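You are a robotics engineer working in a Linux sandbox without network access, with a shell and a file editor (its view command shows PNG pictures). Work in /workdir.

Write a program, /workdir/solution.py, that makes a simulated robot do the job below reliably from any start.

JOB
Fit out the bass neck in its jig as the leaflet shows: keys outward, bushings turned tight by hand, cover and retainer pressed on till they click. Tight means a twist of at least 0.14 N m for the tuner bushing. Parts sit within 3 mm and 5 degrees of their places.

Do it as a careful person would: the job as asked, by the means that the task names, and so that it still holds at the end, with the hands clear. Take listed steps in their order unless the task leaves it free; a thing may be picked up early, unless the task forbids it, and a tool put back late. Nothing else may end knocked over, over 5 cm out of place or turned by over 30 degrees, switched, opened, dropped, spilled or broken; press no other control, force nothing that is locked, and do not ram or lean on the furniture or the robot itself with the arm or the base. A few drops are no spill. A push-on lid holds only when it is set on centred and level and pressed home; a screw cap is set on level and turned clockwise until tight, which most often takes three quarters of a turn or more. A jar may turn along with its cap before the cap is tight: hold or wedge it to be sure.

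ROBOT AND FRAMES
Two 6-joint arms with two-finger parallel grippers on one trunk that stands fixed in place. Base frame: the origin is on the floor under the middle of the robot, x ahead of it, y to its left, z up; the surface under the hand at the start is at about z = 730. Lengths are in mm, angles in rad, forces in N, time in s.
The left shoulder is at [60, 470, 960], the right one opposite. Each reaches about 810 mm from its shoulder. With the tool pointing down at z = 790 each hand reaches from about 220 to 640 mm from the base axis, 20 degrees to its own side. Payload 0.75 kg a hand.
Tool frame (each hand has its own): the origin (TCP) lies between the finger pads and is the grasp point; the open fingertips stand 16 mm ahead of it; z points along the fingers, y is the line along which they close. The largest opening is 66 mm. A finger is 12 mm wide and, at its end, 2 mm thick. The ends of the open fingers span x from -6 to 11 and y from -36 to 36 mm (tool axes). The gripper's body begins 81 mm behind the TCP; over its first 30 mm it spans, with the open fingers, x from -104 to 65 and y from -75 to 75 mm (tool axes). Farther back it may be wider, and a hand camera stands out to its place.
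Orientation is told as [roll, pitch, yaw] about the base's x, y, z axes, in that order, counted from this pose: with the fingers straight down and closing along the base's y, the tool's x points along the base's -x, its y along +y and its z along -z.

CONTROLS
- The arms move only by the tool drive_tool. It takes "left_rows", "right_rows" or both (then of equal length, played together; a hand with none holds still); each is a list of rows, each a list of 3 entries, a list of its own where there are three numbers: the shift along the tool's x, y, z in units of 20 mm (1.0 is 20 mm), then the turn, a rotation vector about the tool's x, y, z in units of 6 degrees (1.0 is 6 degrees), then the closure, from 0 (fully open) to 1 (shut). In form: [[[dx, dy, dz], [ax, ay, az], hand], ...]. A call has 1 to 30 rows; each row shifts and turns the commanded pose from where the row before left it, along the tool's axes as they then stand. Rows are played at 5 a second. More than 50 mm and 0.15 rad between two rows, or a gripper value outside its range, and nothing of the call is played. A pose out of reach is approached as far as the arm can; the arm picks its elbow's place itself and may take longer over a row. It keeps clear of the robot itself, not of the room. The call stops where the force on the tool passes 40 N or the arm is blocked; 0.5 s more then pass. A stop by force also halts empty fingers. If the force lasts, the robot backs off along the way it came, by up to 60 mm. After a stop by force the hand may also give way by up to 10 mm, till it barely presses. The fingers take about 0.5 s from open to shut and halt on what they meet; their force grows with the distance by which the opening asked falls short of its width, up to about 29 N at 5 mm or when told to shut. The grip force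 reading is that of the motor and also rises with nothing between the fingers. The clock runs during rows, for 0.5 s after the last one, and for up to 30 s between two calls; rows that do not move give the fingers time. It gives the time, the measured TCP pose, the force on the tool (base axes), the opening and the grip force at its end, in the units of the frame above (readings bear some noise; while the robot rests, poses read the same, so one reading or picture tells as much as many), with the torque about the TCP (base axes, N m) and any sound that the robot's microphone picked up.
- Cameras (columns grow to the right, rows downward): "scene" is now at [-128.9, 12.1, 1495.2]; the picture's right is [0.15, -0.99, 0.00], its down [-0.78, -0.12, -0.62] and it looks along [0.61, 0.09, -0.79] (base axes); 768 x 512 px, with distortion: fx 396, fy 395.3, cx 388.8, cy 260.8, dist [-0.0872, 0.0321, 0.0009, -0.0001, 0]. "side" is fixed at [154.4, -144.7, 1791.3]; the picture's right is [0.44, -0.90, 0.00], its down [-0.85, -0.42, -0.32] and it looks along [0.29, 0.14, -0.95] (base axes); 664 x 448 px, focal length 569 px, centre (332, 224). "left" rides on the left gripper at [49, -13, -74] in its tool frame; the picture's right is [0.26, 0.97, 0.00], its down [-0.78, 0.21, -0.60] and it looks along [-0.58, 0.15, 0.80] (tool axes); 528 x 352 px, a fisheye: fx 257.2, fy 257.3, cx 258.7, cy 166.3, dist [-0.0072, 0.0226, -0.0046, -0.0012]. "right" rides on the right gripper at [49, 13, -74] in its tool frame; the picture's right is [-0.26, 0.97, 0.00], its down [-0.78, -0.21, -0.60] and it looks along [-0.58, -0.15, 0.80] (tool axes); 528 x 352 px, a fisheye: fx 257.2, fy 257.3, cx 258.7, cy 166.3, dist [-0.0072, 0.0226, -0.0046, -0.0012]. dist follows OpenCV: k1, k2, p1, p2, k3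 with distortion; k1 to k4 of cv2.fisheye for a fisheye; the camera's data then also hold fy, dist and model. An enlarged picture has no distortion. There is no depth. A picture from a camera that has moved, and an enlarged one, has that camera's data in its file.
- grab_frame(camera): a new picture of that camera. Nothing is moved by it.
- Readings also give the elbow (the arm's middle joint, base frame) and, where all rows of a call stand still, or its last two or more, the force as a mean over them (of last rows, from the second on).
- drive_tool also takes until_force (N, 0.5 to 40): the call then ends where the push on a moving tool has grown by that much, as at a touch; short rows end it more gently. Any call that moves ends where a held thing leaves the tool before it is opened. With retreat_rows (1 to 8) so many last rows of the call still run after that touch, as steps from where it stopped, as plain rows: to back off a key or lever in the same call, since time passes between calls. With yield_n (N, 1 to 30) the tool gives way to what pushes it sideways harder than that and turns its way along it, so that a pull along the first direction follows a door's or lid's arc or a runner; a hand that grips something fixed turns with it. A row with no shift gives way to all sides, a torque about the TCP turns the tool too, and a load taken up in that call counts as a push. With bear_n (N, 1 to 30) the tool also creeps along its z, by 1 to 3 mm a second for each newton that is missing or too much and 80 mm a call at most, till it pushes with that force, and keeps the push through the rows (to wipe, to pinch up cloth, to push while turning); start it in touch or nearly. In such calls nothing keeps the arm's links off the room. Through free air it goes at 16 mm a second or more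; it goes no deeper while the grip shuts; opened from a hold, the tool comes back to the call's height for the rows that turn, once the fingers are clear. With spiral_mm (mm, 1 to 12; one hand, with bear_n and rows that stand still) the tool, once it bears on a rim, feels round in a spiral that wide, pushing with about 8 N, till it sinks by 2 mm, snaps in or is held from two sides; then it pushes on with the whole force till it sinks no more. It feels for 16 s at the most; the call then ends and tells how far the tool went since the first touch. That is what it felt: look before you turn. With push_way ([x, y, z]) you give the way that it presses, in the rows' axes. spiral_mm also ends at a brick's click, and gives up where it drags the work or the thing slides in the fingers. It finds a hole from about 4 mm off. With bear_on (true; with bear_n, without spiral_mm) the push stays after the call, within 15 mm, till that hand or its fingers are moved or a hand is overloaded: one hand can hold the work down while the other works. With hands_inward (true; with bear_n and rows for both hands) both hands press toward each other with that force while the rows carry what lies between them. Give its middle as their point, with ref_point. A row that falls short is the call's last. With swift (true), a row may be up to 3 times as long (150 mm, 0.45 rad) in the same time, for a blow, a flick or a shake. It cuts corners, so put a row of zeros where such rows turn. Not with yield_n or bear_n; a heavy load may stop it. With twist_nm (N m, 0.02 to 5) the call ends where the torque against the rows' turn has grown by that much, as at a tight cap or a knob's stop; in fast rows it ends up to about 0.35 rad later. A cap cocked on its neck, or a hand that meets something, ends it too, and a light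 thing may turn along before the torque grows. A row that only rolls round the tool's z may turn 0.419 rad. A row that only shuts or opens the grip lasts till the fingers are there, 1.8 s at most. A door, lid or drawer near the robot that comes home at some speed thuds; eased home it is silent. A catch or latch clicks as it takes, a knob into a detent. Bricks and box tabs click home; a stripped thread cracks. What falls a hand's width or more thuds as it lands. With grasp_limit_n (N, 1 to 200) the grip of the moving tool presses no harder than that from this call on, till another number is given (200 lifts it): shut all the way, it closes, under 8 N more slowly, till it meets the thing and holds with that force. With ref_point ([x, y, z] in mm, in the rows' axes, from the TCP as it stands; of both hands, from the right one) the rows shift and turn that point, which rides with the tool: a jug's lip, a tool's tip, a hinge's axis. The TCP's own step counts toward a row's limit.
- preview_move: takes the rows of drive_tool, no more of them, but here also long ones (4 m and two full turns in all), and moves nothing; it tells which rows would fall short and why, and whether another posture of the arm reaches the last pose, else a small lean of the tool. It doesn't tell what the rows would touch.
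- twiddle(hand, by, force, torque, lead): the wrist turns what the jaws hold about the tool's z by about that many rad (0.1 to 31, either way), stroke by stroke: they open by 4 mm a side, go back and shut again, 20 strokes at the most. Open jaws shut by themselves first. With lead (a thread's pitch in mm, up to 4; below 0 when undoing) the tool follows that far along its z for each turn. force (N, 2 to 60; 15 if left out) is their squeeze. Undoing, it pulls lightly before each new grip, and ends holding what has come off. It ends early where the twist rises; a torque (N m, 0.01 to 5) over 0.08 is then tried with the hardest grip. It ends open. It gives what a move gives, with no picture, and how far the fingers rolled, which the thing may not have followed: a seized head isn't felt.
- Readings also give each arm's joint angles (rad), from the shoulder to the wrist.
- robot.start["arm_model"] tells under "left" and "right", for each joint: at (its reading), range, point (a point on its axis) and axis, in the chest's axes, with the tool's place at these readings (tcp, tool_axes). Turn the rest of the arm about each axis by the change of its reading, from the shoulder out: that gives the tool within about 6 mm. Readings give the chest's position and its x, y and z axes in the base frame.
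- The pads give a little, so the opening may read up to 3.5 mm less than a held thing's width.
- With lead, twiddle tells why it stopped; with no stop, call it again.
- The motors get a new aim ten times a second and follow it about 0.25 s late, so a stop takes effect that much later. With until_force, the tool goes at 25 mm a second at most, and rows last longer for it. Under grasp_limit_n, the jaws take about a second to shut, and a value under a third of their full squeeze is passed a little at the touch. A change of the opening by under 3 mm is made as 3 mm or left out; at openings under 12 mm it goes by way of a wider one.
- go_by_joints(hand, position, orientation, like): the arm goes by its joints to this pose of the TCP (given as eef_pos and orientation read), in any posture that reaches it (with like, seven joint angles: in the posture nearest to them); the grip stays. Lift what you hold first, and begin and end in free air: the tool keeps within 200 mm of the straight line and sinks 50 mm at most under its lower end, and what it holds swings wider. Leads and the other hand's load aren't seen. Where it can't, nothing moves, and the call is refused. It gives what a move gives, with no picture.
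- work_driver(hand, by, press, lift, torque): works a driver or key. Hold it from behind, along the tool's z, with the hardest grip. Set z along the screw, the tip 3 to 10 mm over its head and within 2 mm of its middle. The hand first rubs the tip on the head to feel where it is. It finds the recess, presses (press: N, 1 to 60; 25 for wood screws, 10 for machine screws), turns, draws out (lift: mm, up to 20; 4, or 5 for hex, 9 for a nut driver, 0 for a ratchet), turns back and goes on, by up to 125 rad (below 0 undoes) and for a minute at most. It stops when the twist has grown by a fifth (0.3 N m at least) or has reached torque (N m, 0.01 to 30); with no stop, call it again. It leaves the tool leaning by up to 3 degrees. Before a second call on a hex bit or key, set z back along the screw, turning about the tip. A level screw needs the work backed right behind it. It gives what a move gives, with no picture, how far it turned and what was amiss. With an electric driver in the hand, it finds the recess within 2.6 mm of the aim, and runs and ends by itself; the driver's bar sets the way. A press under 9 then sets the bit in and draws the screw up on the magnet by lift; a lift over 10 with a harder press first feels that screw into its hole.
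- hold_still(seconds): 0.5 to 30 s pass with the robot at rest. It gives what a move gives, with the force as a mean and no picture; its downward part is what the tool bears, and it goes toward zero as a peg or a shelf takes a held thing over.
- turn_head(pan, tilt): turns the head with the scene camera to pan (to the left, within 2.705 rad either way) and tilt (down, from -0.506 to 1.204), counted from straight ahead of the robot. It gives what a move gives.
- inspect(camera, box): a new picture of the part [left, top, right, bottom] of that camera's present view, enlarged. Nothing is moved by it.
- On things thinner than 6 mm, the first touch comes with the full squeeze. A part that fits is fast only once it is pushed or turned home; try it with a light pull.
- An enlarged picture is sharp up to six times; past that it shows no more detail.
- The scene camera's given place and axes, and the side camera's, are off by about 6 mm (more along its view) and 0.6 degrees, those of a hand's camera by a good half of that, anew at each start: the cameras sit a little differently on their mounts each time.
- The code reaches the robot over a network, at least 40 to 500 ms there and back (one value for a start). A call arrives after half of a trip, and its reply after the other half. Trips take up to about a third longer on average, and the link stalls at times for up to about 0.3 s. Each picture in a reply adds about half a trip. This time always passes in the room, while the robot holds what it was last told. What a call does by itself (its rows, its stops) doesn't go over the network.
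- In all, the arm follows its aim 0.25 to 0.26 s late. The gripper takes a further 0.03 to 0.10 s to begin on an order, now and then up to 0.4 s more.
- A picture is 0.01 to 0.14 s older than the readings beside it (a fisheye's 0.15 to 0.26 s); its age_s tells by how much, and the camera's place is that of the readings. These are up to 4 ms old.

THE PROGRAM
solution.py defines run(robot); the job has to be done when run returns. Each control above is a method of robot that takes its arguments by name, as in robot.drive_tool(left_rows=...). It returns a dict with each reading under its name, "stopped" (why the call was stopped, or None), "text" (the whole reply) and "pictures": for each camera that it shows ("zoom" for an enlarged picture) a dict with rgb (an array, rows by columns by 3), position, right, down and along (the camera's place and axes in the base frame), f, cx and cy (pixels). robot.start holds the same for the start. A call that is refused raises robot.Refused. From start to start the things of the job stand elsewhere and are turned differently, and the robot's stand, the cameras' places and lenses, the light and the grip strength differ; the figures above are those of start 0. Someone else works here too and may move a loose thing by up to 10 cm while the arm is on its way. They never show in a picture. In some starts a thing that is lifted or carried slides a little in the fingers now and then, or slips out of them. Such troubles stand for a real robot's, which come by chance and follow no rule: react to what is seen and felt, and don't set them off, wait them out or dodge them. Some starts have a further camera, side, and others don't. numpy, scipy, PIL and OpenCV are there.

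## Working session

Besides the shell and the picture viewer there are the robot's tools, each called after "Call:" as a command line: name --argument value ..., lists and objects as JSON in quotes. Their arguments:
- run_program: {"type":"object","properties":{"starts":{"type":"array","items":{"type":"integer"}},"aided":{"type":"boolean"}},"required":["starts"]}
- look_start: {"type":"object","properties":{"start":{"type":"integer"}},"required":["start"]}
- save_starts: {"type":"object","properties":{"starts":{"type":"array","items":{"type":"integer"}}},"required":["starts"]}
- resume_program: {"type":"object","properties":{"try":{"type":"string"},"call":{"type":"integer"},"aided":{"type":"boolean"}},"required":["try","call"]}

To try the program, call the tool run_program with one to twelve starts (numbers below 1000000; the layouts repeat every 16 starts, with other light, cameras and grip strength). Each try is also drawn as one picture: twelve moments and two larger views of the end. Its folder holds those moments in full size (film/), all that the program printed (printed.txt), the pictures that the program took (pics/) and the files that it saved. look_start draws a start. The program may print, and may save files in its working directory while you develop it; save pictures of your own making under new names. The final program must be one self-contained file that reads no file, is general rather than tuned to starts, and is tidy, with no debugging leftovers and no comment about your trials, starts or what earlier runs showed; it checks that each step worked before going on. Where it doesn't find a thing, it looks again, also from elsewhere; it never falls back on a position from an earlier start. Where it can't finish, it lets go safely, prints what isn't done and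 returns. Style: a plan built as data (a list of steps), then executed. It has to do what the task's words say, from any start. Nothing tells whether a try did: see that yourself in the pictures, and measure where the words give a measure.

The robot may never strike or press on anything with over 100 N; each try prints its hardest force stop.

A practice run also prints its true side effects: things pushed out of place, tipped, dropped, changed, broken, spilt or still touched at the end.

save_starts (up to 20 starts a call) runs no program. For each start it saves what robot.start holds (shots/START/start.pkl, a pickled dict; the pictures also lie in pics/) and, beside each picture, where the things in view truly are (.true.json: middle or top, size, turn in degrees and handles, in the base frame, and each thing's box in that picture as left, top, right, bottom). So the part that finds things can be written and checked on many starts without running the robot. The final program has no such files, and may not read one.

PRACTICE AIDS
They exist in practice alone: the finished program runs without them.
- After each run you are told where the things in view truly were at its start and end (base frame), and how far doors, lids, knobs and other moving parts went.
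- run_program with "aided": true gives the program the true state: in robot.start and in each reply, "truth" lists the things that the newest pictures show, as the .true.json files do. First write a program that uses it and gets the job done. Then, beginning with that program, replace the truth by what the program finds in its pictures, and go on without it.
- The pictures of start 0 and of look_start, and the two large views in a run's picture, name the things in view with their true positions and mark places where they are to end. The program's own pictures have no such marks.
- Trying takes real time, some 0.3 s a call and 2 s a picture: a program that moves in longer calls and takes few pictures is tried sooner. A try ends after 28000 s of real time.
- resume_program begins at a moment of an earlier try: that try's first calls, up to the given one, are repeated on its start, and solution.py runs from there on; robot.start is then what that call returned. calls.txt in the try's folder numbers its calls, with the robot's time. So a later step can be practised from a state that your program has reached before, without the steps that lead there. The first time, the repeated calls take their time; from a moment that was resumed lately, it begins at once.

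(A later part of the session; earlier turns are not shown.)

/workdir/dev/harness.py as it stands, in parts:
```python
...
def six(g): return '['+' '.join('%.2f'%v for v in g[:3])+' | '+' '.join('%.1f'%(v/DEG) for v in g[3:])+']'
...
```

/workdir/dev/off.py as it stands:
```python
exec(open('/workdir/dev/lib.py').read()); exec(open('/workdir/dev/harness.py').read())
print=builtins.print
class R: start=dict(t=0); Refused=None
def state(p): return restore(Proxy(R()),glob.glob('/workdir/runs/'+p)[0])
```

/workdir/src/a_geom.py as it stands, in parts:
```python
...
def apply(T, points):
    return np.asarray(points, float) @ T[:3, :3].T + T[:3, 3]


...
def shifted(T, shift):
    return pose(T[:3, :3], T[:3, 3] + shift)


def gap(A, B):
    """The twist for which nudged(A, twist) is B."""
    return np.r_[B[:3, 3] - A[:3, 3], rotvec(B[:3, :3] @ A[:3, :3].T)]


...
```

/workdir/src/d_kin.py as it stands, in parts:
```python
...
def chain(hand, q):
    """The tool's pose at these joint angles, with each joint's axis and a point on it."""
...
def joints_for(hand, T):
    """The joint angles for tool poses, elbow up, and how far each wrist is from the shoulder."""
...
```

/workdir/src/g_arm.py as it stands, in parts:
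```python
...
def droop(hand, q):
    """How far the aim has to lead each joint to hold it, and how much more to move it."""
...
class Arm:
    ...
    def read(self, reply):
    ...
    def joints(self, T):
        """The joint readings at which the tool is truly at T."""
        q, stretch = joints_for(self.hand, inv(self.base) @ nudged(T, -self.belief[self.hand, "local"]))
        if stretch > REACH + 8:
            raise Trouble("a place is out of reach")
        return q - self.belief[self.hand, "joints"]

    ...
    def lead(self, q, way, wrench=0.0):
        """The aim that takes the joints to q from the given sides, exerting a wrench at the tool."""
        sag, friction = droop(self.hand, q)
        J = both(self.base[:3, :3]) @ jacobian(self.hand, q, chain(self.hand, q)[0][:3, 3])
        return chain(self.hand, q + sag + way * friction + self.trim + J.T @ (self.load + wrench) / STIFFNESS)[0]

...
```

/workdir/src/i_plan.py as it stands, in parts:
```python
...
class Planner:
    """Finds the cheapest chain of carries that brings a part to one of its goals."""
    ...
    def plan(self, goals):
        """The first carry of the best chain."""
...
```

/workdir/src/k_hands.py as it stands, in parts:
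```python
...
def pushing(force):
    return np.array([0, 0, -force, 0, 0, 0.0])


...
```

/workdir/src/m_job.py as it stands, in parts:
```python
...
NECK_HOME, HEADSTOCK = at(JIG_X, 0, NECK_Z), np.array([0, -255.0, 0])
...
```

```bash
cd /workdir; cat > /tmp/v.py <<'EOF'
exec(open('/workdir/dev/off.py').read())
for r in ('047_start7','045_start4'):
    f,_=state(r+'/state_6.pkl'); part=f.neck; job=Planner(f,part).plan([NECK_HOME]); a=job.arm
    for h in (0,23,47,53):
        T=shifted(job.goal@job.grip,h*Z); q=a.joints(T); a.load=-pushing(7.); aim=a.lead(q,0.)
        print(h,q,'stretch %.1f'%joints_for(a.hand,chain(a.hand,q)[0])[1],'aim',joints_for(a.hand,aim),gap(chain(a.hand,q)[0],aim)*[1,1,1,57,57,57])
    print(droop(a.hand,q))
for c in (290,292,297,299,303,305,308,310):
    d=pickle.load(open(f'/workdir/runs/047_start7/view_{c:04d}.pkl','rb')); T=[t[1] for t in d['things'] if t[0]=='neck'][0]
    print(c,six(gap(NECK_HOME,T)),'head',(apply(T,HEADSTOCK)-apply(NECK_HOME,HEADSTOCK)).round(1),'heel',(apply(T,(0,290,0))-apply(NECK_HOME,(0,290,0))).round(1))
EOF
python /tmp/v.py
```

```text
[270] t=0 plan neck left final=True from [ 0.  0. -0.] to [146.   0.  27.] tilt 25 25 w=50.8 d=8 cpu 0.0
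0 [ 0.61  1.07  0.76  0.32  1.11 -1.09] stretch 581.5 aim (array([ 0.61,  1.02,  0.75,  0.33,  1.11, -1.09]), np.float64(582.9831208196032)) [10.22 -8.02 38.74 -2.52 -3.21  0.09]
23 [ 0.61  1.04  0.75  0.32  1.15 -1.07] stretch 582.5 aim (array([ 0.61,  0.99,  0.74,  0.32,  1.15, -1.07]), np.float64(583.9577114399103)) [ 9.09 -7.26 38.81 -2.53 -3.21  0.08]
47 [ 0.61  1.01  0.73  0.31  1.2  -1.05] stretch 584.5 aim (array([ 0.61,  0.96,  0.71,  0.31,  1.2 , -1.05]), np.float64(585.9152214756026)) [ 7.86 -6.44 38.88 -2.54 -3.22  0.07]
53 [ 0.61  1.    0.72  0.31  1.21 -1.04] stretch 585.2 aim (array([ 0.61,  0.95,  0.7 ,  0.31,  1.21, -1.04]), np.float64(586.553111644819)) [ 7.55 -6.23 38.89 -2.54 -3.22  0.07]
(array([ 0.  , -0.03, -0.01,  0.  , -0.  ,  0.  ]), array([0.  , 0.02, 0.  , 0.  , 0.  , 0.  ]))
[305] t=0 plan neck left final=True from [ 0.  0. -0.] to [146.   0.  27.] tilt -25 -25 w=50.8 d=8 cpu 0.0
0 [0.48 1.1  0.71 0.38 1.12 1.99] stretch 585.9 aim (array([0.48, 1.05, 0.69, 0.38, 1.12, 1.99]), np.float64(587.2205788340734)) [10.95 -6.5  39.44 -2.07 -3.51  0.09]
23 [0.48 1.07 0.7  0.37 1.16 2.01] stretch 586.8 aim (array([0.48, 1.02, 0.68, 0.38, 1.16, 2.01]), np.float64(588.0881066031184)) [ 9.7  -5.89 39.5  -2.09 -3.52  0.08]
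47 [0.48 1.04 0.67 0.36 1.21 2.03] stretch 588.7 aim (array([0.48, 0.99, 0.66, 0.37, 1.21, 2.03]), np.float64(589.9267095235665)) [ 8.36 -5.23 39.56 -2.1  -3.53  0.07]
53 [0.48 1.04 0.66 0.36 1.22 2.03] stretch 589.3 aim (array([0.48, 0.98, 0.65, 0.37, 1.22, 2.03]), np.float64(590.5337421290603)) [ 8.01 -5.06 39.57 -2.1  -3.53  0.06]
(array([ 0.  , -0.03, -0.01,  0.  , -0.  ,  0.  ]), array([0.  , 0.02, 0.  , 0.  , 0.  , 0.  ]))
290 [1.47 0.42 45.83 | -0.4 -0.2 -0.1] head [ 1.1  0.4 47.8] heel [ 1.9  0.4 43.6]
292 [1.07 -0.79 27.18 | -1.0 -0.3 0.2] head [ 1.9 -0.7 31.6] heel [ 0.2 -0.8 22.2]
297 [-0.45 -2.07 43.04 | -4.0 0.5 -0.1] head [-0.8 -1.4 60.9] heel [-0.1 -2.8 22.8]
299 [3.69 -1.61 35.80 | -0.9 -1.1 0.2] head [ 4.7 -1.6 40. ] heel [ 2.5 -1.7 31.1]
303 [0.33 0.25 44.68 | -2.3 -0.4 -0.1] head [-0.1  0.5 55. ] heel [ 0.8  0.  33. ]
305 [2.87 -0.69 32.02 | -0.6 -0.8 -0.1] head [ 2.2 -0.7 34.5] heel [ 3.6 -0.7 29.1]
308 [0.28 -0.88 44.74 | -2.9 0.4 0.0] head [ 0.3 -0.6 57.5] heel [ 0.2 -1.2 30.2]
310 [2.89 -0.82 31.49 | -0.4 -1.0 0.0] head [ 2.9 -0.8 33.1] heel [ 2.8 -0.8 29.6]
```

```bash
cd /workdir; dev/lg 047_start8 432 735 "look [lr] kit:[0-9./]* bushing\|settle" | sed 's/kit:[0-9.\/!]* //' | cut -c1-150 | awk 'length>0' | grep -n -v "push .* w 3[34]" | sed -n '1,175p' | cut -d: -f2-
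```

```text
[432] look r neck:0.74/617 tuner:0.78/596 bushing:0.53/441 d[0.41 0.09 -6.24 | -0.5 -0.1 -0.7]
#### step 14 turn bushing 2 tight call 432 t 1094.9
[435] look r kit:0.94/353
[435] examine bushing [197. -380. -0.] -> [('bushing', ([197.6, -380.5, 0.2]), 'up', ([0. , -0.01, 1.]), 35)] ['bushing:0.78/562'] calls 3 cpu 1.2
[435] t=1099.5 plan bushing right final=True from [198. -380. 0.] to [168. -304. 34.] tilt 5 5 w=18.9 d=2.0 cpu 0.4
[437] look r bushing:0.79/754
[440] settle 3x [0.93 -0.2 0.27]
[441] look r bushing:0.80/837
[443] grip 0 -> 17.9 32.9
[444] move [-0.48 -0.45 -0.51] F [-5.2 -2.3 -1.]
[445] look r bushing:0.77/641
[447] look r neck:0.79/476 tuner:0.62/107! bushing:0.82/628
[450] settle 3x [-0.54 -0.06 0.98]
[451] look r neck:0.77/435 tuner:0.72/88! bushing:0.81/633
[452] move [0.32 0.25 -0.74] F [-3. -2.1 -1.2]
[453] push [-0.68 -0.67 -5.05] F [-4.5 -2.8 -2.] w 17.9 Mz -0.01
[454] move [0.58 0.29 -0.45] F [2.2 0.1 6.]
[455] grip 27 -> 26.9 0.2
[456] move [0.03 0.37 -1.71] F [5.7 3.6 -0.1]
[457] look r neck:0.77/531 tuner:0.82/362 bushing:0.69/704 d[0.09 0.00 4.59 | 0.1 0.3 -0.4]
[461] settle 3x [1.65 0.21 -2.03]
[463] grip 24 -> 24.0 0.0
[464] push [-0.26 2.05 0.77] F [6.59 6.67 4.77] w 24.0 Mz -0.01
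[465] grip 34 -> 33.9 0.0
[466] move [0.38 0.66 -0.53] F [-5.7 -4.7 -1.2]
[467] look r neck:0.76/480 tuner:0.84/440 bushing:0.79/720 d[-0.08 -0.25 4.25 | -0.3 0.0 -1.6]
[471] settle 3x [1.41 -0.23 -0.31]
[473] grip 24 -> 24.6 0.0
[474] push [-0.1 1.39 0.57] F [-3.65 -1.39 1.13] w 25.0 Mz 0.02
[475] grip 34 -> 33.9 0.2
[476] move [-0.96 -2.89 -6.59] F [7.9 6.1 -1.2]
[477] look r neck:0.79/486 tuner:0.85/453 bushing:0.79/706 d[-0.17 -0.19 -1.67 | -0.0 0.2 -1.9]
[482] settle 4x [2.11 0.39 4.89]
[483] push [1.53 -0.7 4.02] F [4. 1.7 7.8] w 17.9 Mz 0.07
[485] push [0.18 0.5 0.75] F [-1.4 -0.7 1.1] w 17.9 Mz 0.03
[489] settle 3x [-0.43 -0.23 0.02]
[490] push [0.98 0.21 0.46] F [1.6 -0.5 1.6] w 17.9 Mz 0.02
[495] settle 4x [-0.52 -1.33 -0.87]
[496] push [0.25 0.2 -0.99] F [-8.5 -6.8 0.] w 17.9 Mz 0.09
[498] push [1.17 -1.3 -0.86] F [1.9 0.4 0.2] w 17.9 Mz 0.00
[500] push [0.47 -0.5 1.44] F [-2.5 -2.6 0.1] w 17.9 Mz 0.05
[505] settle 4x [-0.54 -1.41 -3.37]
[506] push [1.08 0.28 0.52] F [4.1 3. -0.1] w 20.2 Mz 0.03
[508] push [1.57 0.01 1.83] F [6.1 4. 5.5] w 17.9 Mz -0.08 STOP
[509] push [1.48 -0.1 1.94] F [-3.3 -1.8 -2.1] w 17.9 Mz 0.04
[510] push [0.38 -0.71 3.23] F [-11.6 -7.7 -3.4] w 17.9 Mz 0.05
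[511] push [1.19 -0.31 2.25] F [-6.4 -5.1 -2.5] w 17.9 Mz 0.09
[512] push [1.37 -0.39 2.14] F [9.7 7.4 5.4] w 17.9 Mz 0.04
[513] push [0.68 -0.81 2.44] F [-8.5 -4.4 -3.9] w 17.9 Mz 0.09
[514] push [1.09 -0.79 2.07] F [10.4 8.4 4.7] w 17.9 Mz 0.03
[515] push [0.99 -0.9 2.16] F [1.4 2.2 2.8] w 17.9 Mz 0.04
[516] push [0.49 -1.09 2.26] F [-9.3 -5.6 -1.6] w 17.9 Mz 0.12
[517] push [0.59 -1.1 2.16] F [-6.5 -4.8 -1.6] w 17.9 Mz 0.10
[518] push [0.8 -0.9 2.17] F [1. 1. -0.1] w 17.9 Mz 0.05
[519] push [0.7 -1.01 2.17] F [-10.8 -8.4 0.2] w 17.9 Mz 0.05
[521] push [1.56 0.12 2.14] F [6.2 4.8 3.4] w 17.9 Mz -0.13 STOP
[522] push [1.55 0.12 2.12] F [-3.4 -1.8 0.1] w 17.9 Mz 0.08
[523] push [1.36 0.11 2.12] F [3. 3.2 2.6] w 17.9 Mz 0.13
[524] push [1.16 0.12 2.13] F [6.2 4.6 0.2] w 17.9 Mz 0.09
[525] push [0.77 0.2 2.23] F [-4.3 -2.6 -3.5] w 17.9 Mz 0.18
[526] push [0.78 0.2 2.14] F [2.7 1.9 0.2] w 17.9 Mz 0.11
[527] push [0.39 0.39 3.05] F [-10.1 -7.5 -3.9] w 17.9 Mz 0.18
[528] push [0.66 0.41 1.83] F [8.5 6.3 6.2] w 17.9 Mz 0.11
[529] push [0.76 0.41 1.92] F [1.6 1.4 3.5] w 17.9 Mz 0.22
[530] push [0.17 0.49 2.52] F [-4.6 -2.9 -2.] w 17.9 Mz 0.18
[531] push [0.27 0.5 2.03] F [-5. -4.5 -1.7] w 17.9 Mz 0.20
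[532] push [0.86 0.61 1.83] F [6.9 6.1 6.7] w 17.9 Mz 0.17
[533] push [1.58 0.51 2.35] F [-12. -8.1 0.8] w 17.9 Mz 0.25
[534] push [1.57 0.61 1.84] F [-6. -3.8 0.6] w 17.9 Mz 0.28
[535] push [1.44 0.82 2.1] F [6.1 4.1 4.9] w 18.2 Mz 0.16
[536] push [0.89 1.1 3.55] F [-11.4 -7.2 -3.5] w 18.2 Mz 0.40
[537] push [1.26 1.32 2.04] F [8.3 5.6 6.6] w 18.2 Mz 0.29
[538] grip 34 -> 34.2 0.1
[539] move [1.68 0.56 -0.89] F [5.7 3.9 0.5]
[540] look r neck:0.80/490 tuner:0.44/391! bushing:0.71/591 d[-0.25 0.61 -5.74 | -0.3 0.2 11.3]
#### step 15 turn bushing 3 tight call 540 t 1367.5
[543] look r kit:0.94/417
[543] examine bushing [169. -460. -0.] -> [('bushing', ([169.4, -459.9, 0.3]), 'up', ([0.01, 0.01, 1.]), -4)] ['bushing:0.79/559'] calls 3 cpu 0.8
[543] t=1372.4 plan bushing right final=True from [169. -460. 0.] to [123. -239. 34.] tilt 10 10 w=18.9 d=2.0 cpu 0.2
[545] look r bushing:0.81/780
[547] settle 2x [0.37 0.49 0.62]
[548] look r bushing:0.82/841
[550] grip 0 -> 17.9 33.4
[551] move [0.31 0.43 -0.06] F [1.9 1.2 -2.1]
[552] look r bushing:0.78/679
[554] look r neck:0.42/782! tuner:0.74/510 bushing:0.78/667
[557] settle 3x [-1.39 0.03 -0.78]
[558] look r neck:0.43/761! tuner:0.78/433 bushing:0.79/666
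[559] move [0.23 -0.11 -2.14] F [2.5 2.9 -0.7]
[560] move [0.71 0.36 0.7] F [0.9 0.2 -0.1]
[561] move [1.11 0.86 5.06] F [-7.7 -7.1 -0.7]
[562] move [0.96 1.69 3.55] F [2.6 3.3 3.8]
[563] grip 27 -> 26.9 0.0
[564] move [-0.89 -0.77 -1.82] F [-2. -1.9 -2.]
[565] look r neck:0.78/1038 tuner:0.68/559 bushing:0.76/720 d[0.22 0.16 6.00 | -0.6 -0.1 -0.9]
[569] settle 3x [0.06 -0.46 -0.66]
[571] grip 24 -> 24.0 0.0
[572] push [-0.23 0.35 5.79] F [-9.49 -9.73 0.56] w 24.0 Mz -0.02
[573] grip 34 -> 34.2 0.0
[574] move [0.27 0.51 3.74] F [-3.7 -5.3 -0.4]
[575] look r neck:0.86/637 tuner:0.70/338 bushing:0.78/680 d[0.20 -0.17 -2.40 | 0.1 -0.1 3.7]
[580] settle 4x [0.85 -0.44 0.33]
[581] push [-0.53 0.15 2.04] F [-8.1 -8.1 0.1] w 18.2 Mz 0.04
[583] settle 1x [0.23 0.54 0.59]
[584] push [0.84 -1.36 0.81] F [3.3 2.8 2.3] w 20.5 Mz 0.03
[586] settle 1x [-0.17 0.04 0.88]
[587] push [-0.26 0.43 2.68] F [-11.2 -10.1 -4.1] w 18.2 Mz -0.08 STOP
[588] push [0.82 1.04 4.16] F [-10.4 -10.9 -5.] w 18.2 Mz 0.02
[589] push [0.92 1.44 3.16] F [-7.4 -7.1 -3.9] w 17.9 Mz -0.01
[590] push [0.51 1.44 3.14] F [-6.1 -7.2 -4.5] w 17.9 Mz 0.01
[591] push [0.21 1.36 2.77] F [1.4 2. 0.1] w 17.9 Mz -0.00
[592] push [0.31 1.36 2.67] F [9.2 10.1 2.8] w 17.9 Mz 0.03
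[593] push [-0.39 0.84 2.84] F [-2.2 -0.1 -0.7] w 17.9 Mz 0.00
[594] push [-0.38 1.05 2.47] F [2.1 2.3 2.] w 17.9 Mz 0.06
[595] push [-0.18 0.95 2.87] F [5.9 5.2 0.] w 17.9 Mz 0.03
[596] push [-0.19 0.76 2.56] F [0.9 0.6 -0.4] w 17.9 Mz 0.09
[597] push [0.12 1.04 2.87] F [3.8 2.5 -0.1] w 17.9 Mz 0.05
[598] push [0.51 1.03 2.85] F [1.2 0.9 1.1] w 17.9 Mz 0.09
[599] push [-0.59 0.06 3.25] F [-2.5 -1.6 -3.9] w 17.9 Mz 0.04
[600] push [0.12 0.64 3.46] F [-9.1 -9.1 -5.2] w 17.9 Mz 0.03
[601] push [-0.07 0.54 4.67] F [-9. -10. -5.2] w 17.9 Mz 0.02
[602] push [0.13 0.85 2.88] F [-0.8 -1.4 1.6] w 17.9 Mz 0.04
[603] push [0.13 0.76 2.89] F [-4.4 -4.7 -2.6] w 17.9 Mz 0.06
[604] push [-0.28 0.65 3.07] F [3.3 3.8 -2.2] w 17.9 Mz 0.06
[605] push [-0.07 0.64 2.87] F [8. 7. 3.2] w 17.9 Mz 0.05
[606] push [0.02 0.64 3.17] F [4.6 5.3 -1.9] w 18.2 Mz 0.06
[607] push [0.13 0.64 3.27] F [0.9 0.3 -4.5] w 18.2 Mz 0.06
[608] push [0.32 0.76 2.78] F [9.8 8.8 3.7] w 18.2 Mz 0.06
[609] push [-0.18 0.85 3.07] F [3. 3.4 4.4] w 18.2 Mz 0.01
[610] push [0.13 0.94 2.97] F [9. 9.5 2.4] w 18.2 Mz 0.04
[611] push [0.22 0.85 2.88] F [9. 10.5 4.] w 18.2 Mz 0.08
[612] push [-0.27 0.84 5.46] F [2. 0.3 -4.4] w 18.2 Mz 0.09
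[613] push [0.52 1.14 3.96] F [0.6 0. -3.1] w 18.2 Mz 0.08
[614] push [1.04 1.25 5.5] F [-10.3 -9.8 -5.4] w 18.2 Mz 0.10
[615] push [1. 1.35 3.44] F [2.3 2. -2.1] w 18.2 Mz 0.03
[616] push [0.91 1.05 3.65] F [-6.4 -6.5 -3.5] w 18.2 Mz 0.03
[617] push [0.72 0.96 2.68] F [2.5 2.3 2.1] w 18.2 Mz 0.16
[618] push [1.22 0.66 3.58] F [2.7 3.2 -1.9] w 18.2 Mz 0.05
[619] push [0.72 0.65 2.87] F [6.2 7.7 4.7] w 18.2 Mz 0.04
[620] push [0.73 0.45 2.99] F [-4.6 -4.1 -2.7] w 18.2 Mz 0.09
[621] push [0.82 0.65 2.98] F [3.3 4.5 0.1] w 17.9 Mz 0.04
[622] push [1.02 0.54 2.96] F [-7.4 -8.4 -1.9] w 17.9 Mz 0.03
[623] push [1.63 0.85 5.48] F [-4.4 -4.6 -4.5] w 17.9 Mz 0.03
[624] push [1.02 0.65 2.67] F [9.3 10.3 2.4] w 17.9 Mz 0.00
[625] push [0.44 0.04 3.49] F [-6. -6.2 -4.8] w 17.9 Mz 0.02
[626] push [-0.07 -0.26 2.48] F [-2.3 -1.9 0.2] w 17.9 Mz 0.12
[627] push [0.24 -0.26 5.09] F [-9.9 -10.2 -6.] w 17.9 Mz 0.03
[628] push [0.13 0.24 3.77] F [1.3 1.2 -4.6] w 17.9 Mz 0.03
[629] push [0.23 -0.06 3.08] F [-6.7 -7. -2.3] w 17.9 Mz 0.04
[630] push [0.13 0.34 2.97] F [1.8 0.1 -1.8] w 17.9 Mz 0.07
[631] push [0.04 0.33 6.27] F [-10.3 -10.8 -5.4] w 17.9 Mz 0.01
[632] push [-0.37 0.06 2.79] F [-5.3 -4.4 -2.6] w 17.9 Mz 0.04
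[637] settle 4x [1.81 -0.64 3.97]
[638] push [-1.27 2.04 3.97] F [0.2 0.4 -4.] w 17.9 Mz 0.07
[640] settle 1x [0.23 0.55 1.1]
[641] push [-1.07 1.44 3.17] F [-9.1 -8.1 -2.1] w 20.2 Mz 0.05
[646] settle 4x [0.03 0.26 2.6]
[647] push [1.43 0.76 3.99] F [-11.6 -11.1 -2.6] w 17.9 Mz 0.05
[650] settle 2x [-0.35 -0.26 0.71]
[651] push [1.44 0.16 2.21] F [-0.2 0.4 -0.4] w 18.6 Mz -0.10 STOP
[652] push [1.34 0.25 2.61] F [-9. -9.7 -3.7] w 18.6 Mz 0.10
[653] push [1.14 0.34 2.31] F [-6.8 -6.1 -4.2] w 18.6 Mz 0.07
[654] push [1.33 0.26 1.81] F [7.4 6.8 6.9] w 18.6 Mz 0.08
[655] push [0.45 -0.06 2.91] F [-11. -9. -3.8] w 18.6 Mz 0.07
[660] settle 4x [0.72 0.54 0.57]
[661] push [0.22 0.45 1.18] F [0.3 0.7 -0.1] w 20.2 Mz 0.05
[662] push [0.33 0.43 0.78] F [-2.7 -2.3 -0.6] w 20.2 Mz 0.06
[663] push [0.72 0.55 0.48] F [-1.2 -0.1 0.5] w 20.2 Mz 0.03
[664] push [0.62 0.35 1.48] F [-3.6 -4. 0.5] w 20.2 Mz 0.03
[665] push [0.43 0.45 0.6] F [-6. -5.8 1.1] w 20.2 Mz 0.02
[666] push [0.52 0.55 0.58] F [5.1 4.9 2.5] w 20.2 Mz 0.05
[667] push [0.73 0.74 0.49] F [3.5 2.8 4.] w 20.2 Mz 0.04
[668] push [-0.06 0.25 2.3] F [-6.9 -8.6 0.4] w 20.2 Mz 0.00
[669] push [-0.26 -0.18 2.28] F [-10. -10.2 -4.] w 20.2 Mz 0.02
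[670] push [-0.58 0.45 0.97] F [-3.3 -2.9 -0.3] w 20.2 Mz 0.02
```

```bash
cd /workdir; cat > /tmp/v.py <<'EOF'
import cv2,pickle,numpy as np,glob
ims=[]
for c in (432,477,540,554,575,731):
    d=pickle.load(open(f'/workdir/runs/047_start8/view_{c:04d}.pkl','rb')); im=cv2.imdecode(d['pic']['rgb'],1)[...,::-1].copy(); cv2.putText(im,str(c),(5,15),0,.6,(0,255,255)); ims.append(im)
cv2.imwrite('/tmp/a.png',np.vstack([np.hstack(ims[:3]),np.hstack(ims[3:])]))
EOF
python /tmp/v.py && echo ok; dev/lg 047_start8 363 432 "look [lr] kit:[0-9./]* bushing" | sed 's/kit:[0-9.\/!]* //' | cut -c1-130 | tail -42
```

```text
ok
[382] move [-0.25 0.17 -1.6] F [2.8 2. -0.5]
[383] push [-0.96 -0.34 -6.09] F [9.2 7.9 0.1] w 17.9 Mz -0.00
[384] move [-0.04 0.31 -0.32] F [-3.4 -1.9 2.]
[385] grip 27 -> 26.9 0.0
[386] move [-0.64 0.22 -0.15] F [-5.2 -3.9 -1.6]
[387] look r neck:0.76/624 tuner:0.85/467 bushing:0.74/640 d[0.11 -0.28 3.55 | -0.1 0.1 -0.5]
[389] settle 1x [-0.02 -0.04 0.59]
[390] push [-1.05 -1.05 1.16] F [-4.1 -3.4 1.] w 33.9 Mz 0.01
[391] grip 24 -> 24.0 0.1
[392] push [1.12 -0.23 0.76] F [6.71 6.16 3.02] w 23.7 Mz 0.02
[393] grip 34 -> 33.3 0.1
[394] move [-0.39 -1.47 -0.93] F [0.6 0.5 -1.5]
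[395] look r neck:0.77/591 tuner:0.84/663 bushing:0.78/693 d[-0.44 0.04 -1.93 | 0.1 0.3 7.1]
[400] settle 4x [-1.18 -0.57 -0.8]
[401] push [-1. 0.12 -0.73] F [0.9 1.3 -0.4] w 17.9 Mz 0.06
[402] push [-0.47 0.92 2.08] F [-5.7 -5.6 -0.1] w 33.9 Mz -0.02
[405] settle 3x [-0.38 -0.46 -0.61]
[406] push [-0.38 -0.76 -1.01] F [2.6 1. 0.9] w 17.9 Mz 0.03
[407] push [-0.89 -0.47 -0.63] F [-0.8 -0.2 -1.3] w 33.9 Mz -0.01
[408] push [-0.18 -0.36 -0.41] F [-4.1 -2.8 0.5] w 17.9 Mz 0.02
[409] push [-1.27 -0.68 -1.71] F [4.1 5. -0.3] w 33.9 Mz -0.02
[413] settle 4x [1.83 -1.17 0.29]
[414] push [-1.87 0.91 0.57] F [0.4 3.3 1.] w 18.2 Mz 0.01
[415] push [0.72 0.73 2.07] F [-6.3 -5.3 -1.3] w 34.2 Mz 0.03
[416] settle 1x [-0.58 -0.08 -1.32]
[417] push [0.02 -0.67 -1.12] F [0.4 0.3 -2.4] w 18.2 Mz 0.04
[418] push [-0.21 0.14 -1.33] F [-1.9 -1.6 -0.2] w 34.2 Mz -0.00
[419] push [-0.39 -0.37 -0.62] F [0.5 -0.5 0.3] w 18.2 Mz 0.04
[420] push [-0.07 -0.18 0.98] F [0.5 0.8 -0.2] w 34.2 Mz 0.02
[421] push [-0.07 -0.07 0.39] F [-5.5 -5. -0.5] w 18.2 Mz 0.03
[422] push [0.73 -0.06 1.69] F [2.1 2.8 -0.4] w 34.2 Mz -0.03
[423] push [-0.08 0.42 0.98] F [-1.4 -1.3 0.3] w 18.2 Mz 0.06
[424] push [0.51 1.14 1.27] F [-2.7 -2.6 -0.8] w 34.2 Mz 0.06
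[425] push [-0.26 0.63 1.4] F [-6. -5.1 -0.1] w 17.9 Mz -0.14 STOP
[426] push [-0.25 0.64 1.41] F [-5.4 -3.4 -0.2] w 17.9 Mz 0.19
[427] push [-0.16 0.64 1.3] F [-0.4 -1.3 1.3] w 17.9 Mz 0.23
[428] push [-0.06 0.74 1.3] F [-4.6 -3.8 -0.2] w 17.9 Mz 0.32
[429] push [0.03 0.64 1.3] F [-0.9 0. 1.1] w 17.9 Mz 0.36
[430] grip 34 -> 33.9 0.1
[431] move [-0.93 0.29 -1.18] F [-0.9 -0.1 -0.3]
[432] look r neck:0.74/617 tuner:0.78/596 bushing:0.53/441 d[0.41 0.09 -6.24 | -0.5 -0.1 -0.7]
#### step 14 turn bushing 2 tight call 432 t 1094.9
```

```bash
cd /workdir; wc -l src/*.py; cat src/a_geom.py src/d_kin.py
```

```text
   121 src/a_geom.py
   142 src/b_shape.py
   170 src/c_view.py
    72 src/d_kin.py
   143 src/e_parts.py
    52 src/f_belief.py
   209 src/g_arm.py
   263 src/h_cell.py
   190 src/i_plan.py
   365 src/j_survey.py
   179 src/k_hands.py
    91 src/l_spanner.py
   184 src/m_job.py
    32 src/n_run.py
  2213 total
import contextlib
import functools
import itertools
import re

import cv2
import numpy as np
from scipy.spatial.transform import Rotation

# ------------------------------------------------------------------ geometry

DEG = np.pi / 180
X, Y, Z = np.eye(3)


def rot(vector):
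    return cv2.Rodrigues(np.array(vector, float))[0]


def rotvec(R):
    return Rotation.from_matrix(R).as_rotvec()


def rx(a):
    c, s = np.cos(a), np.sin(a)
    return np.array([[1, 0, 0], [0, c, -s], [0, s, c]])


def ry(a):
    c, s = np.cos(a), np.sin(a)
    return np.array([[c, 0, s], [0, 1, 0], [-s, 0, c]])


def rz(a):
    c, s = np.cos(a), np.sin(a)
    return np.array([[c, -s, 0], [s, c, 0], [0, 0, 1]])


def pose(R=None, p=(0, 0, 0)):
    T = np.eye(4)
    if R is not None:
        T[:3, :3] = R
    T[:3, 3] = p
    return T


def at(x, y, z, yaw=0.0):
    return pose(rz(yaw), (x, y, z))


def inv(T):
    return pose(T[:3, :3].T, -T[:3, :3].T @ T[:3, 3])


def apply(T, points):
    return np.asarray(points, float) @ T[:3, :3].T + T[:3, 3]


def nudged(T, twist):
    """T shifted by twist[:3] and turned about its own origin by twist[3:], in outer axes."""
    return pose(rot(twist[3:]) @ T[:3, :3], T[:3, 3] + twist[:3])


def shifted(T, shift):
    return pose(T[:3, :3], T[:3, 3] + shift)


def gap(A, B):
    """The twist for which nudged(A, twist) is B."""
    return np.r_[B[:3, 3] - A[:3, 3], rotvec(B[:3, :3] @ A[:3, :3].T)]


def unit(v):
    return v / (np.linalg.norm(v, axis=-1, keepdims=True) + 1e-12)


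def length(v):
    return float(np.linalg.norm(v))


def wrap(a, period=2 * np.pi):
    return (a + period / 2) % period - period / 2


def yaw_of(T):
    return np.arctan2(T[1, 0] - T[0, 1], T[0, 0] + T[1, 1])


def angle_between(a, b):
    return float(np.arccos(np.clip(unit(a) @ unit(b), -1, 1)))


def skew(v):
    return np.array([[0, -v[2], v[1]], [v[2], 0, -v[0]], [-v[1], v[0], 0]])


def spread(xy, z, tilt, yaw):
    """Covariance of a pose from its standard deviations (mm, degrees)."""
    return np.diag(np.array([xy, xy, z, tilt * DEG, tilt * DEG, yaw * DEG]) ** 2)


def carry(source, target):
    """The matrix that tells a twist about the point source as one about the point target."""
    A = np.eye(6)
    A[:3, 3:] = -skew(np.asarray(target) - source)
    return A


def about(point, T, deviations):
    """The covariance of a pose T whose deviations (mm, degrees) are told about another point."""
    A = carry(point, T[:3, 3])
    return A @ np.diag(np.array(deviations) * (1, 1, 1, DEG, DEG, DEG)) ** 2 @ A.T


def both(R):
    """The matrix that turns both halves of a twist."""
    return np.kron(np.eye(2), R)


def between(A, B, share):
    return nudged(A, share * gap(A, B))
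# ---------------------------------------------------------------- kinematics

SIDE = {"left": -1, "right": 1}
DOWN = np.diag([-1.0, 1.0, -1.0])
UPPER_ARM, FOREARM, HAND = np.array([59.55, 0, 300.0]), 300.0, 199.7
JOINT_LOW = np.array([-2.9, -1.65, 0.2, -2.9, 0.25, -2.85])
JOINT_HIGH = np.array([2.9, 1.208, 2.95, 2.9, 2.05, 2.85])
HAND_POINTS = np.array([[0, 0, -HAND], [-34, 48, -75], [-34, -48, -75], [25, 0, -70], [0, 0, 0]])
COLUMN_RADII, STAND_FRONT, STAND_TOP = np.array([92.0, 115, 115, 133, 90]), 206.0, 858.0


def shoulder(hand):
    return np.array([60.0, -470.0 * SIDE[hand], 960.0])


def chain(hand, q):
    """The tool's pose at these joint angles, with each joint's axis and a point on it."""
    s, base = SIDE[hand], shoulder(hand)
    R0 = rz(s * q[0])
    R1 = R0 @ ry(q[1])
    R2 = R1 @ ry(q[2])
    R3 = R2 @ rz(s * q[3])
    R5 = R3 @ ry(q[4]) @ rz(s * q[5])
    elbow = base + R1 @ UPPER_ARM
    wrist = elbow + R2[:, 2] * FOREARM
    axes = np.array([s * Z, R0[:, 1], R0[:, 1], s * R2[:, 2], R3[:, 1], s * R5[:, 2]])
    return pose(R5, wrist + R5[:, 2] * HAND), axes, np.array([base, base, elbow, wrist, wrist, wrist])


def joints_for(hand, T):
    """The joint angles for tool poses, elbow up, and how far each wrist is from the shoulder."""
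    s, R = SIDE[hand], T[..., :3, :3]
    w = T[..., :3, 3] - R[..., 2] * HAND - shoulder(hand)
    turn, out = np.arctan2(w[..., 1], w[..., 0]), np.hypot(w[..., 0], w[..., 1])
    stretch, upper, crook = np.hypot(out, w[..., 2]), length(UPPER_ARM), np.arctan2(UPPER_ARM[0], UPPER_ARM[2])
    bend = np.arccos(np.clip((stretch ** 2 - upper ** 2 - FOREARM ** 2) / (2 * upper * FOREARM), -1, 1))
    slope = np.arctan2(out, w[..., 2]) + np.arctan2(upper * np.sin(bend), FOREARM + upper * np.cos(bend))
    c, d, e, f = (v[..., None] for v in (np.cos(turn), np.sin(turn), np.cos(slope), np.sin(slope)))
    radial, second = c * R[..., 0, :] + d * R[..., 1, :], c * R[..., 1, :] - d * R[..., 0, :]
    first, third = e * radial - f * R[..., 2, :], f * radial + e * R[..., 2, :]
    return np.stack([s * turn, slope - bend - crook, bend + crook, s * np.arctan2(second[..., 2], first[..., 2]),
                     np.arccos(np.clip(third[..., 2], -1, 1)), s * np.arctan2(third[..., 1], -third[..., 0])], -1), stretch


def elbow_room(hand, T):
    """How far a hand at these poses keeps from its shoulder's column and from the robot's stand."""
    points = np.swapaxes(T[..., :3, :3] @ HAND_POINTS.T, -1, -2) + T[..., None, :3, 3]
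    column = np.linalg.norm((points - shoulder(hand))[..., :2], axis=-1) - COLUMN_RADII
    return np.minimum(column, np.maximum(points[..., 0] - STAND_FRONT, points[..., 2] - STAND_TOP)).min(-1)


def jacobian(hand, q, point):
    _, axes, origins = chain(hand, q)
    return np.vstack([np.cross(axes, point - origins).T, axes.T])


def mount(hand):
    """The hand camera's nominal pose in the tool frame."""
    s = SIDE[hand]
    along = unit(np.array([-0.5767, -0.154 * s, 0.8023]))
    right = unit(np.cross(Z, along) * -1)
    return pose(np.c_[right, np.cross(along, right), along], (49, 13 * s, -74))


def tool_reading(reply, hand):
    roll, pitch, yaw = reply[hand + "_orientation"]
    return pose(rz(yaw) @ ry(pitch) @ rx(roll) @ DOWN, reply[hand + "_eef_pos"])


def tool_at(point, yaw=0.0, tilt=0.0):
    """The fingers point down, tipped by tilt toward the heading yaw."""
    return pose(rz(yaw) @ ry(-tilt) @ DOWN, point)
```

```bash
cd /workdir; cat src/g_arm.py
```

```text
# ---------------------------------------------------------------------- arms

STIFFNESS = np.array([205.0, 205.0, 205.0, 150.0, 150.0, 150.0]) * 1000
OPENING, REACH = 66.0, 597.0
LOCAL_DOUBT = spread(0.25, 0.25, 0.08, 0.08)


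class Trouble(Exception):
    """A step did not go as planned; lost is a part that is not where it was thought to be."""

    def __init__(self, message, lost=None):
        super().__init__(message)
        self.lost = lost


def droop(hand, q):
    """How far the aim has to lead each joint to hold it, and how much more to move it."""
    T, axes, origins = chain(hand, q)
    weight = np.zeros(6)
    for mass, centre, n in ((0.8, origins[1:3].mean(0), 2), (0.9, origins[2:4].mean(0), 3),
                            (0.9, apply(T, (-8, 0, -115)), 6)):
        weight[:n] += (np.cross(centre - origins[:n], (0, 0, -9.81e-3 * mass)) * axes[:n]).sum(1)
    sag = np.array([0, -3, 0, 0, 0, 0]) - np.array([0, 2.65, 1.5, 6, 6, 0]) * weight
    friction = np.array([2.2, 10 + 1.2 * abs(weight[1]), 4.5, 2.5, 2.5, 2.5])
    return sag / 1000, friction / 1000


class Arm:
    """One arm. Poses are true ones in the kit's frame; aim is the robot's commanded pose."""

    def __init__(self, robot, hand, belief):
        self.robot, self.hand, self.belief = robot, hand, belief
        self.aim = tool_reading(robot.start, hand)
        self.q = joints_for(hand, self.aim)[0]
        self.trim = np.zeros(6)
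        self.load = np.zeros(6)
        self.closure = self.phase = 0.0
        self.held, self.clicks = None, 0
        self.parked = self.synced = False
        self.start_over(np.eye(4))
        self.read(robot.start)

    def read(self, reply):
        before, self.reply = self.q, reply
        self.q = joints_for(self.hand, tool_reading(reply, self.hand))[0]
        self.width = reply[self.hand + "_gripper_width"]
        self.force = np.array(reply.get(self.hand + "_mean force", reply[self.hand + "_ft_force"]))
        self.moment = np.array(reply[self.hand + "_moment"])
        for sound in re.findall(r"snap|click|pop", "".join(re.findall("heard.*", reply.get("text", "")))):
            self.clicks += -1 if sound == "pop" else 1
        kept = np.exp(-length(self.q - before) / 0.8)
        self.trim *= kept
        self.belief.values[self.hand, "local"] *= kept
        self.belief.fade((self.hand, "local"), kept, (1 - kept ** 2) * LOCAL_DOUBT)

    def start_over(self, base):
        """Take a rough pose of the robot's base; it and the arm's errors are yet to be learnt."""
        hand, A = self.hand, carry(apply(base, shoulder(self.hand)), base[:3, 3])
        self.belief.set((hand, "base"), base, A @ spread(9, 8, 0.15, 0.7) @ A.T)
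        self.belief.set((hand, "joints"), np.zeros(6), np.diag([0.018, 0.008, 0.008, 0.055, 0.05, 0.05]) ** 2)
        self.belief.set((hand, "mount"), mount(hand), spread(3.5, 3.5, 0.45, 0.45))
        self.belief.set((hand, "local"), np.zeros(6), LOCAL_DOUBT)
        self.oriented = False

    @property
    def base(self):
        return self.belief[self.hand, "base"]

    def heading(self, point):
        out = point - apply(self.base, shoulder(self.hand))
        return np.arctan2(out[1], out[0])

    def place_of(self, q):
        T = self.base @ chain(self.hand, q + self.belief[self.hand, "joints"])[0]
        return nudged(T, self.belief[self.hand, "local"])

    @property
    def tool(self):
        return self.place_of(self.q)

    def joints(self, T):
        """The joint readings at which the tool is truly at T."""
        q, stretch = joints_for(self.hand, inv(self.base) @ nudged(T, -self.belief[self.hand, "local"]))
        if stretch > REACH + 8:
            raise Trouble("a place is out of reach")
        return q - self.belief[self.hand, "joints"]

    def strain(self, T):
        """How awkward these tool poses are for the arm: 0 for easy, inf for out of reach."""
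        T = inv(self.base) @ T
        q, stretch = joints_for(self.hand, T)
        q, room = q - self.belief[self.hand, "joints"], elbow_room(self.hand, T)
        slack = np.minimum(q - JOINT_LOW, JOINT_HIGH - q).min(-1)
        cost = ((np.maximum(0, stretch - 560) / 40) ** 2 + (np.maximum(0, 0.35 - slack) / 0.35) ** 2
                + (np.maximum(0, 45 - room) / 25) ** 2 + 0.05 * q[..., 3] ** 2 + 0.03 * q[..., 5] ** 2)
        return np.where((stretch < REACH - 2) & (slack > 0) & (room > 15), cost, np.inf)

    def slopes(self, point):
        """How the tool's twist about a point depends on the entries of the belief."""
        base, hand = self.base, self.hand
        by_joints = jacobian(hand, self.q + self.belief[hand, "joints"], apply(inv(base), point))
        return {(hand, "base"): carry(base[:3, 3], point), (hand, "joints"): both(base[:3, :3]) @ by_joints,
                (hand, "local"): carry(self.tool[:3, 3], point)}

    def lead(self, q, way, wrench=0.0):
        """The aim that takes the joints to q from the given sides, exerting a wrench at the tool."""
        sag, friction = droop(self.hand, q)
        J = both(self.base[:3, :3]) @ jacobian(self.hand, q, chain(self.hand, q)[0][:3, 3])
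        return chain(self.hand, q + sag + way * friction + self.trim + J.T @ (self.load + wrench) / STIFFNESS)[0]

    def rows_to(self, aims):
        rows = []
        for aim in aims:
            step = inv(self.aim) @ aim
            shift, turn = step[:3, 3], rotvec(step[:3, :3])
            n = int(max(length(shift) / 49, length(turn) / 0.148)) + 1
            rows += [[(rot(-turn * k / n) @ shift / n / 20).tolist(), (turn / n / (6 * DEG)).tolist(), self.closure]
                     for k in range(n)]
            self.aim = aim
        return rows

    def play(self, aims, **options):
        """Play the rows through these aims; True if a stop that was asked for ended them."""
        rows = self.rows_to(aims)
        for k in range(0, len(rows), 30):
            self.read(self.robot.drive_tool(**{self.hand + "_rows": rows[k:k + 30]}, **options))
            why = self.reply["stopped"] or next((key for key in self.reply if "out of reach" in key), None)
            if why:
                self.aim, self.synced = tool_reading(self.reply, self.hand), False
                if "asked" not in why:
                    raise Trouble(why)
                way = [between(a, b, share) for a, b in zip(aims, aims[1:]) for share in np.arange(8) / 8]
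                self.aim = min(way, key=lambda aim: length(gap(aim, self.aim)[3:]))
                return True
        return False

    def follow(self, path, wrench=0.0, width=None, **options):
        """Go through these joint angles, one a row, and ease the joints; first set the fingers to a width."""
        ways = np.clip(np.diff([self.q, *path], axis=0) / 0.001, -1, 1)
        aims = [self.lead(q, way, wrench) for q, way in zip(path, ways)]
        if width is not None:
            self.closure = float(np.clip(1 - width / OPENING, 0, 1))
            aims.insert(0, self.aim)
        return self.play(aims + [aims[-1], self.lead(path[-1], 0.0, wrench)], **options)

    def line(self, T, step, start=None):
        """The joint angles along a straight move, with so many millimetres to a row."""
        start = self.tool if start is None else start
        twist = gap(start, T)
        n = int(max(length(twist[:3]) / step, length(twist[3:]) / min(0.12, step / 150))) + 1
        return [self.joints(nudged(start, k / n * twist)) for k in range(1, n + 1)]

    def raised(self, T, height):
        """The joint angles for T lifted by a height, drawn in where the arm is too short for that."""
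        T = shifted(T, height * Z)
        out = apply(T, -HAND * Z) - apply(self.base, shoulder(self.hand))
        return self.joints(shifted(T, -unit(out) * max(0.0, length(out) - REACH) * (height > 0)))

    def paced(self, corners, step):
        """Joint angles, one a row, along a way through these, with a gentle start and end."""
        dense = np.vstack([np.linspace(a, b, 8, endpoint=False) for a, b in zip(corners, corners[1:])] + [corners[-1]])
        poses = [chain(self.hand, q)[0] for q in dense]
        rows = np.cumsum([0] + [max(length(twist[:3]) / step, length(twist[3:]) / min(0.135, step / 200)) + 1e-6
                                for twist in map(gap, poses, poses[1:])])
        counts = np.arange(1, int(rows[-1]) + 4)
        marks = np.cumsum(np.minimum(2.6, np.minimum(counts, counts[::-1])))
        return np.array([np.interp(marks / marks[-1] * rows[-1], rows, angles) for angles in dense.T]).T

    def move(self, T, step=15.0, **options):
        """Go straight to T, aiming a little past it in height because the joints stop short."""
        past = np.clip((T[2, 3] - self.tool[2, 3]) / 8, -1.0, 1.0)
        self.follow(self.line(shifted(T, past * Z), step), **options)

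    def settle(self, T, tolerance=0.7, tries=5, point=(0, 0, 0)):
        """Get a point of the tool to its place at T, by short runs from above that unstick the joints."""
        q = self.joints(T)
        inward = unit((apply(self.base, shoulder(self.hand)) - T[:3, 3]) * (1, 1, 0))
        back = self.joints(shifted(T, 5 * inward + 4 * np.cross(Z, inward) + 8 * Z))
        for n in range(tries + 1):
            miss = apply(T, point) - apply(self.tool, point)
            if n == tries or (length(miss * (1, 1, 0.5)) < tolerance and length(gap(self.tool, T)[3:]) < 0.02):
                return length(miss[:2])
            self.follow([back + (q - back) * share for share in (0, 0.35, 0.7, 1)])
            self.trim += np.clip(q - self.q, -0.01, 0.01) / (n + 1.7)

    def stir(self, T, radius, wrench):
        """Spiral out from T and back in the level plane while exerting a wrench."""
        self.phase += 2.4
        shares = (0.4, 0.6, 0.8, 1, 1, 1, 0.8, 0.6, 0.4, 0.2, 0)
        self.follow([self.joints(shifted(T, radius * share * rz(self.phase + 1.3 * k) @ X))
                     for k, share in enumerate(shares)], wrench)

    def wiggle(self, T, radius, wrench):
        """Go to and fro across T in the level plane, on ever new lines, while exerting a wrench."""
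        self.phase += 0.7
        tips = [radius * rz(self.phase + 2.75 * k) @ X for k in range(7)] + [np.zeros(3)]
        self.follow([self.joints(shifted(T, tip)) for tip in np.repeat(tips, 2, 0)], wrench)

    def grip(self, width, force=200):
        """Open or close the fingers where the arm stands."""
        self.closure = float(np.clip(1 - width / OPENING, 0, 1))
        self.play([self.aim] * (3 if width else 5), grasp_limit_n=force)

    def jump(self, T):
        """Go by the joints to T, which also makes the commanded pose known exactly."""
        aim = self.lead(self.joints(T), 0.0)
        angles = Rotation.from_matrix(aim[:3, :3] @ DOWN).as_euler("xyz")
        self.read(self.robot.go_by_joints(hand=self.hand, position=aim[:3, 3].tolist(), orientation=angles.tolist()))
        self.aim, self.synced = aim, True
```

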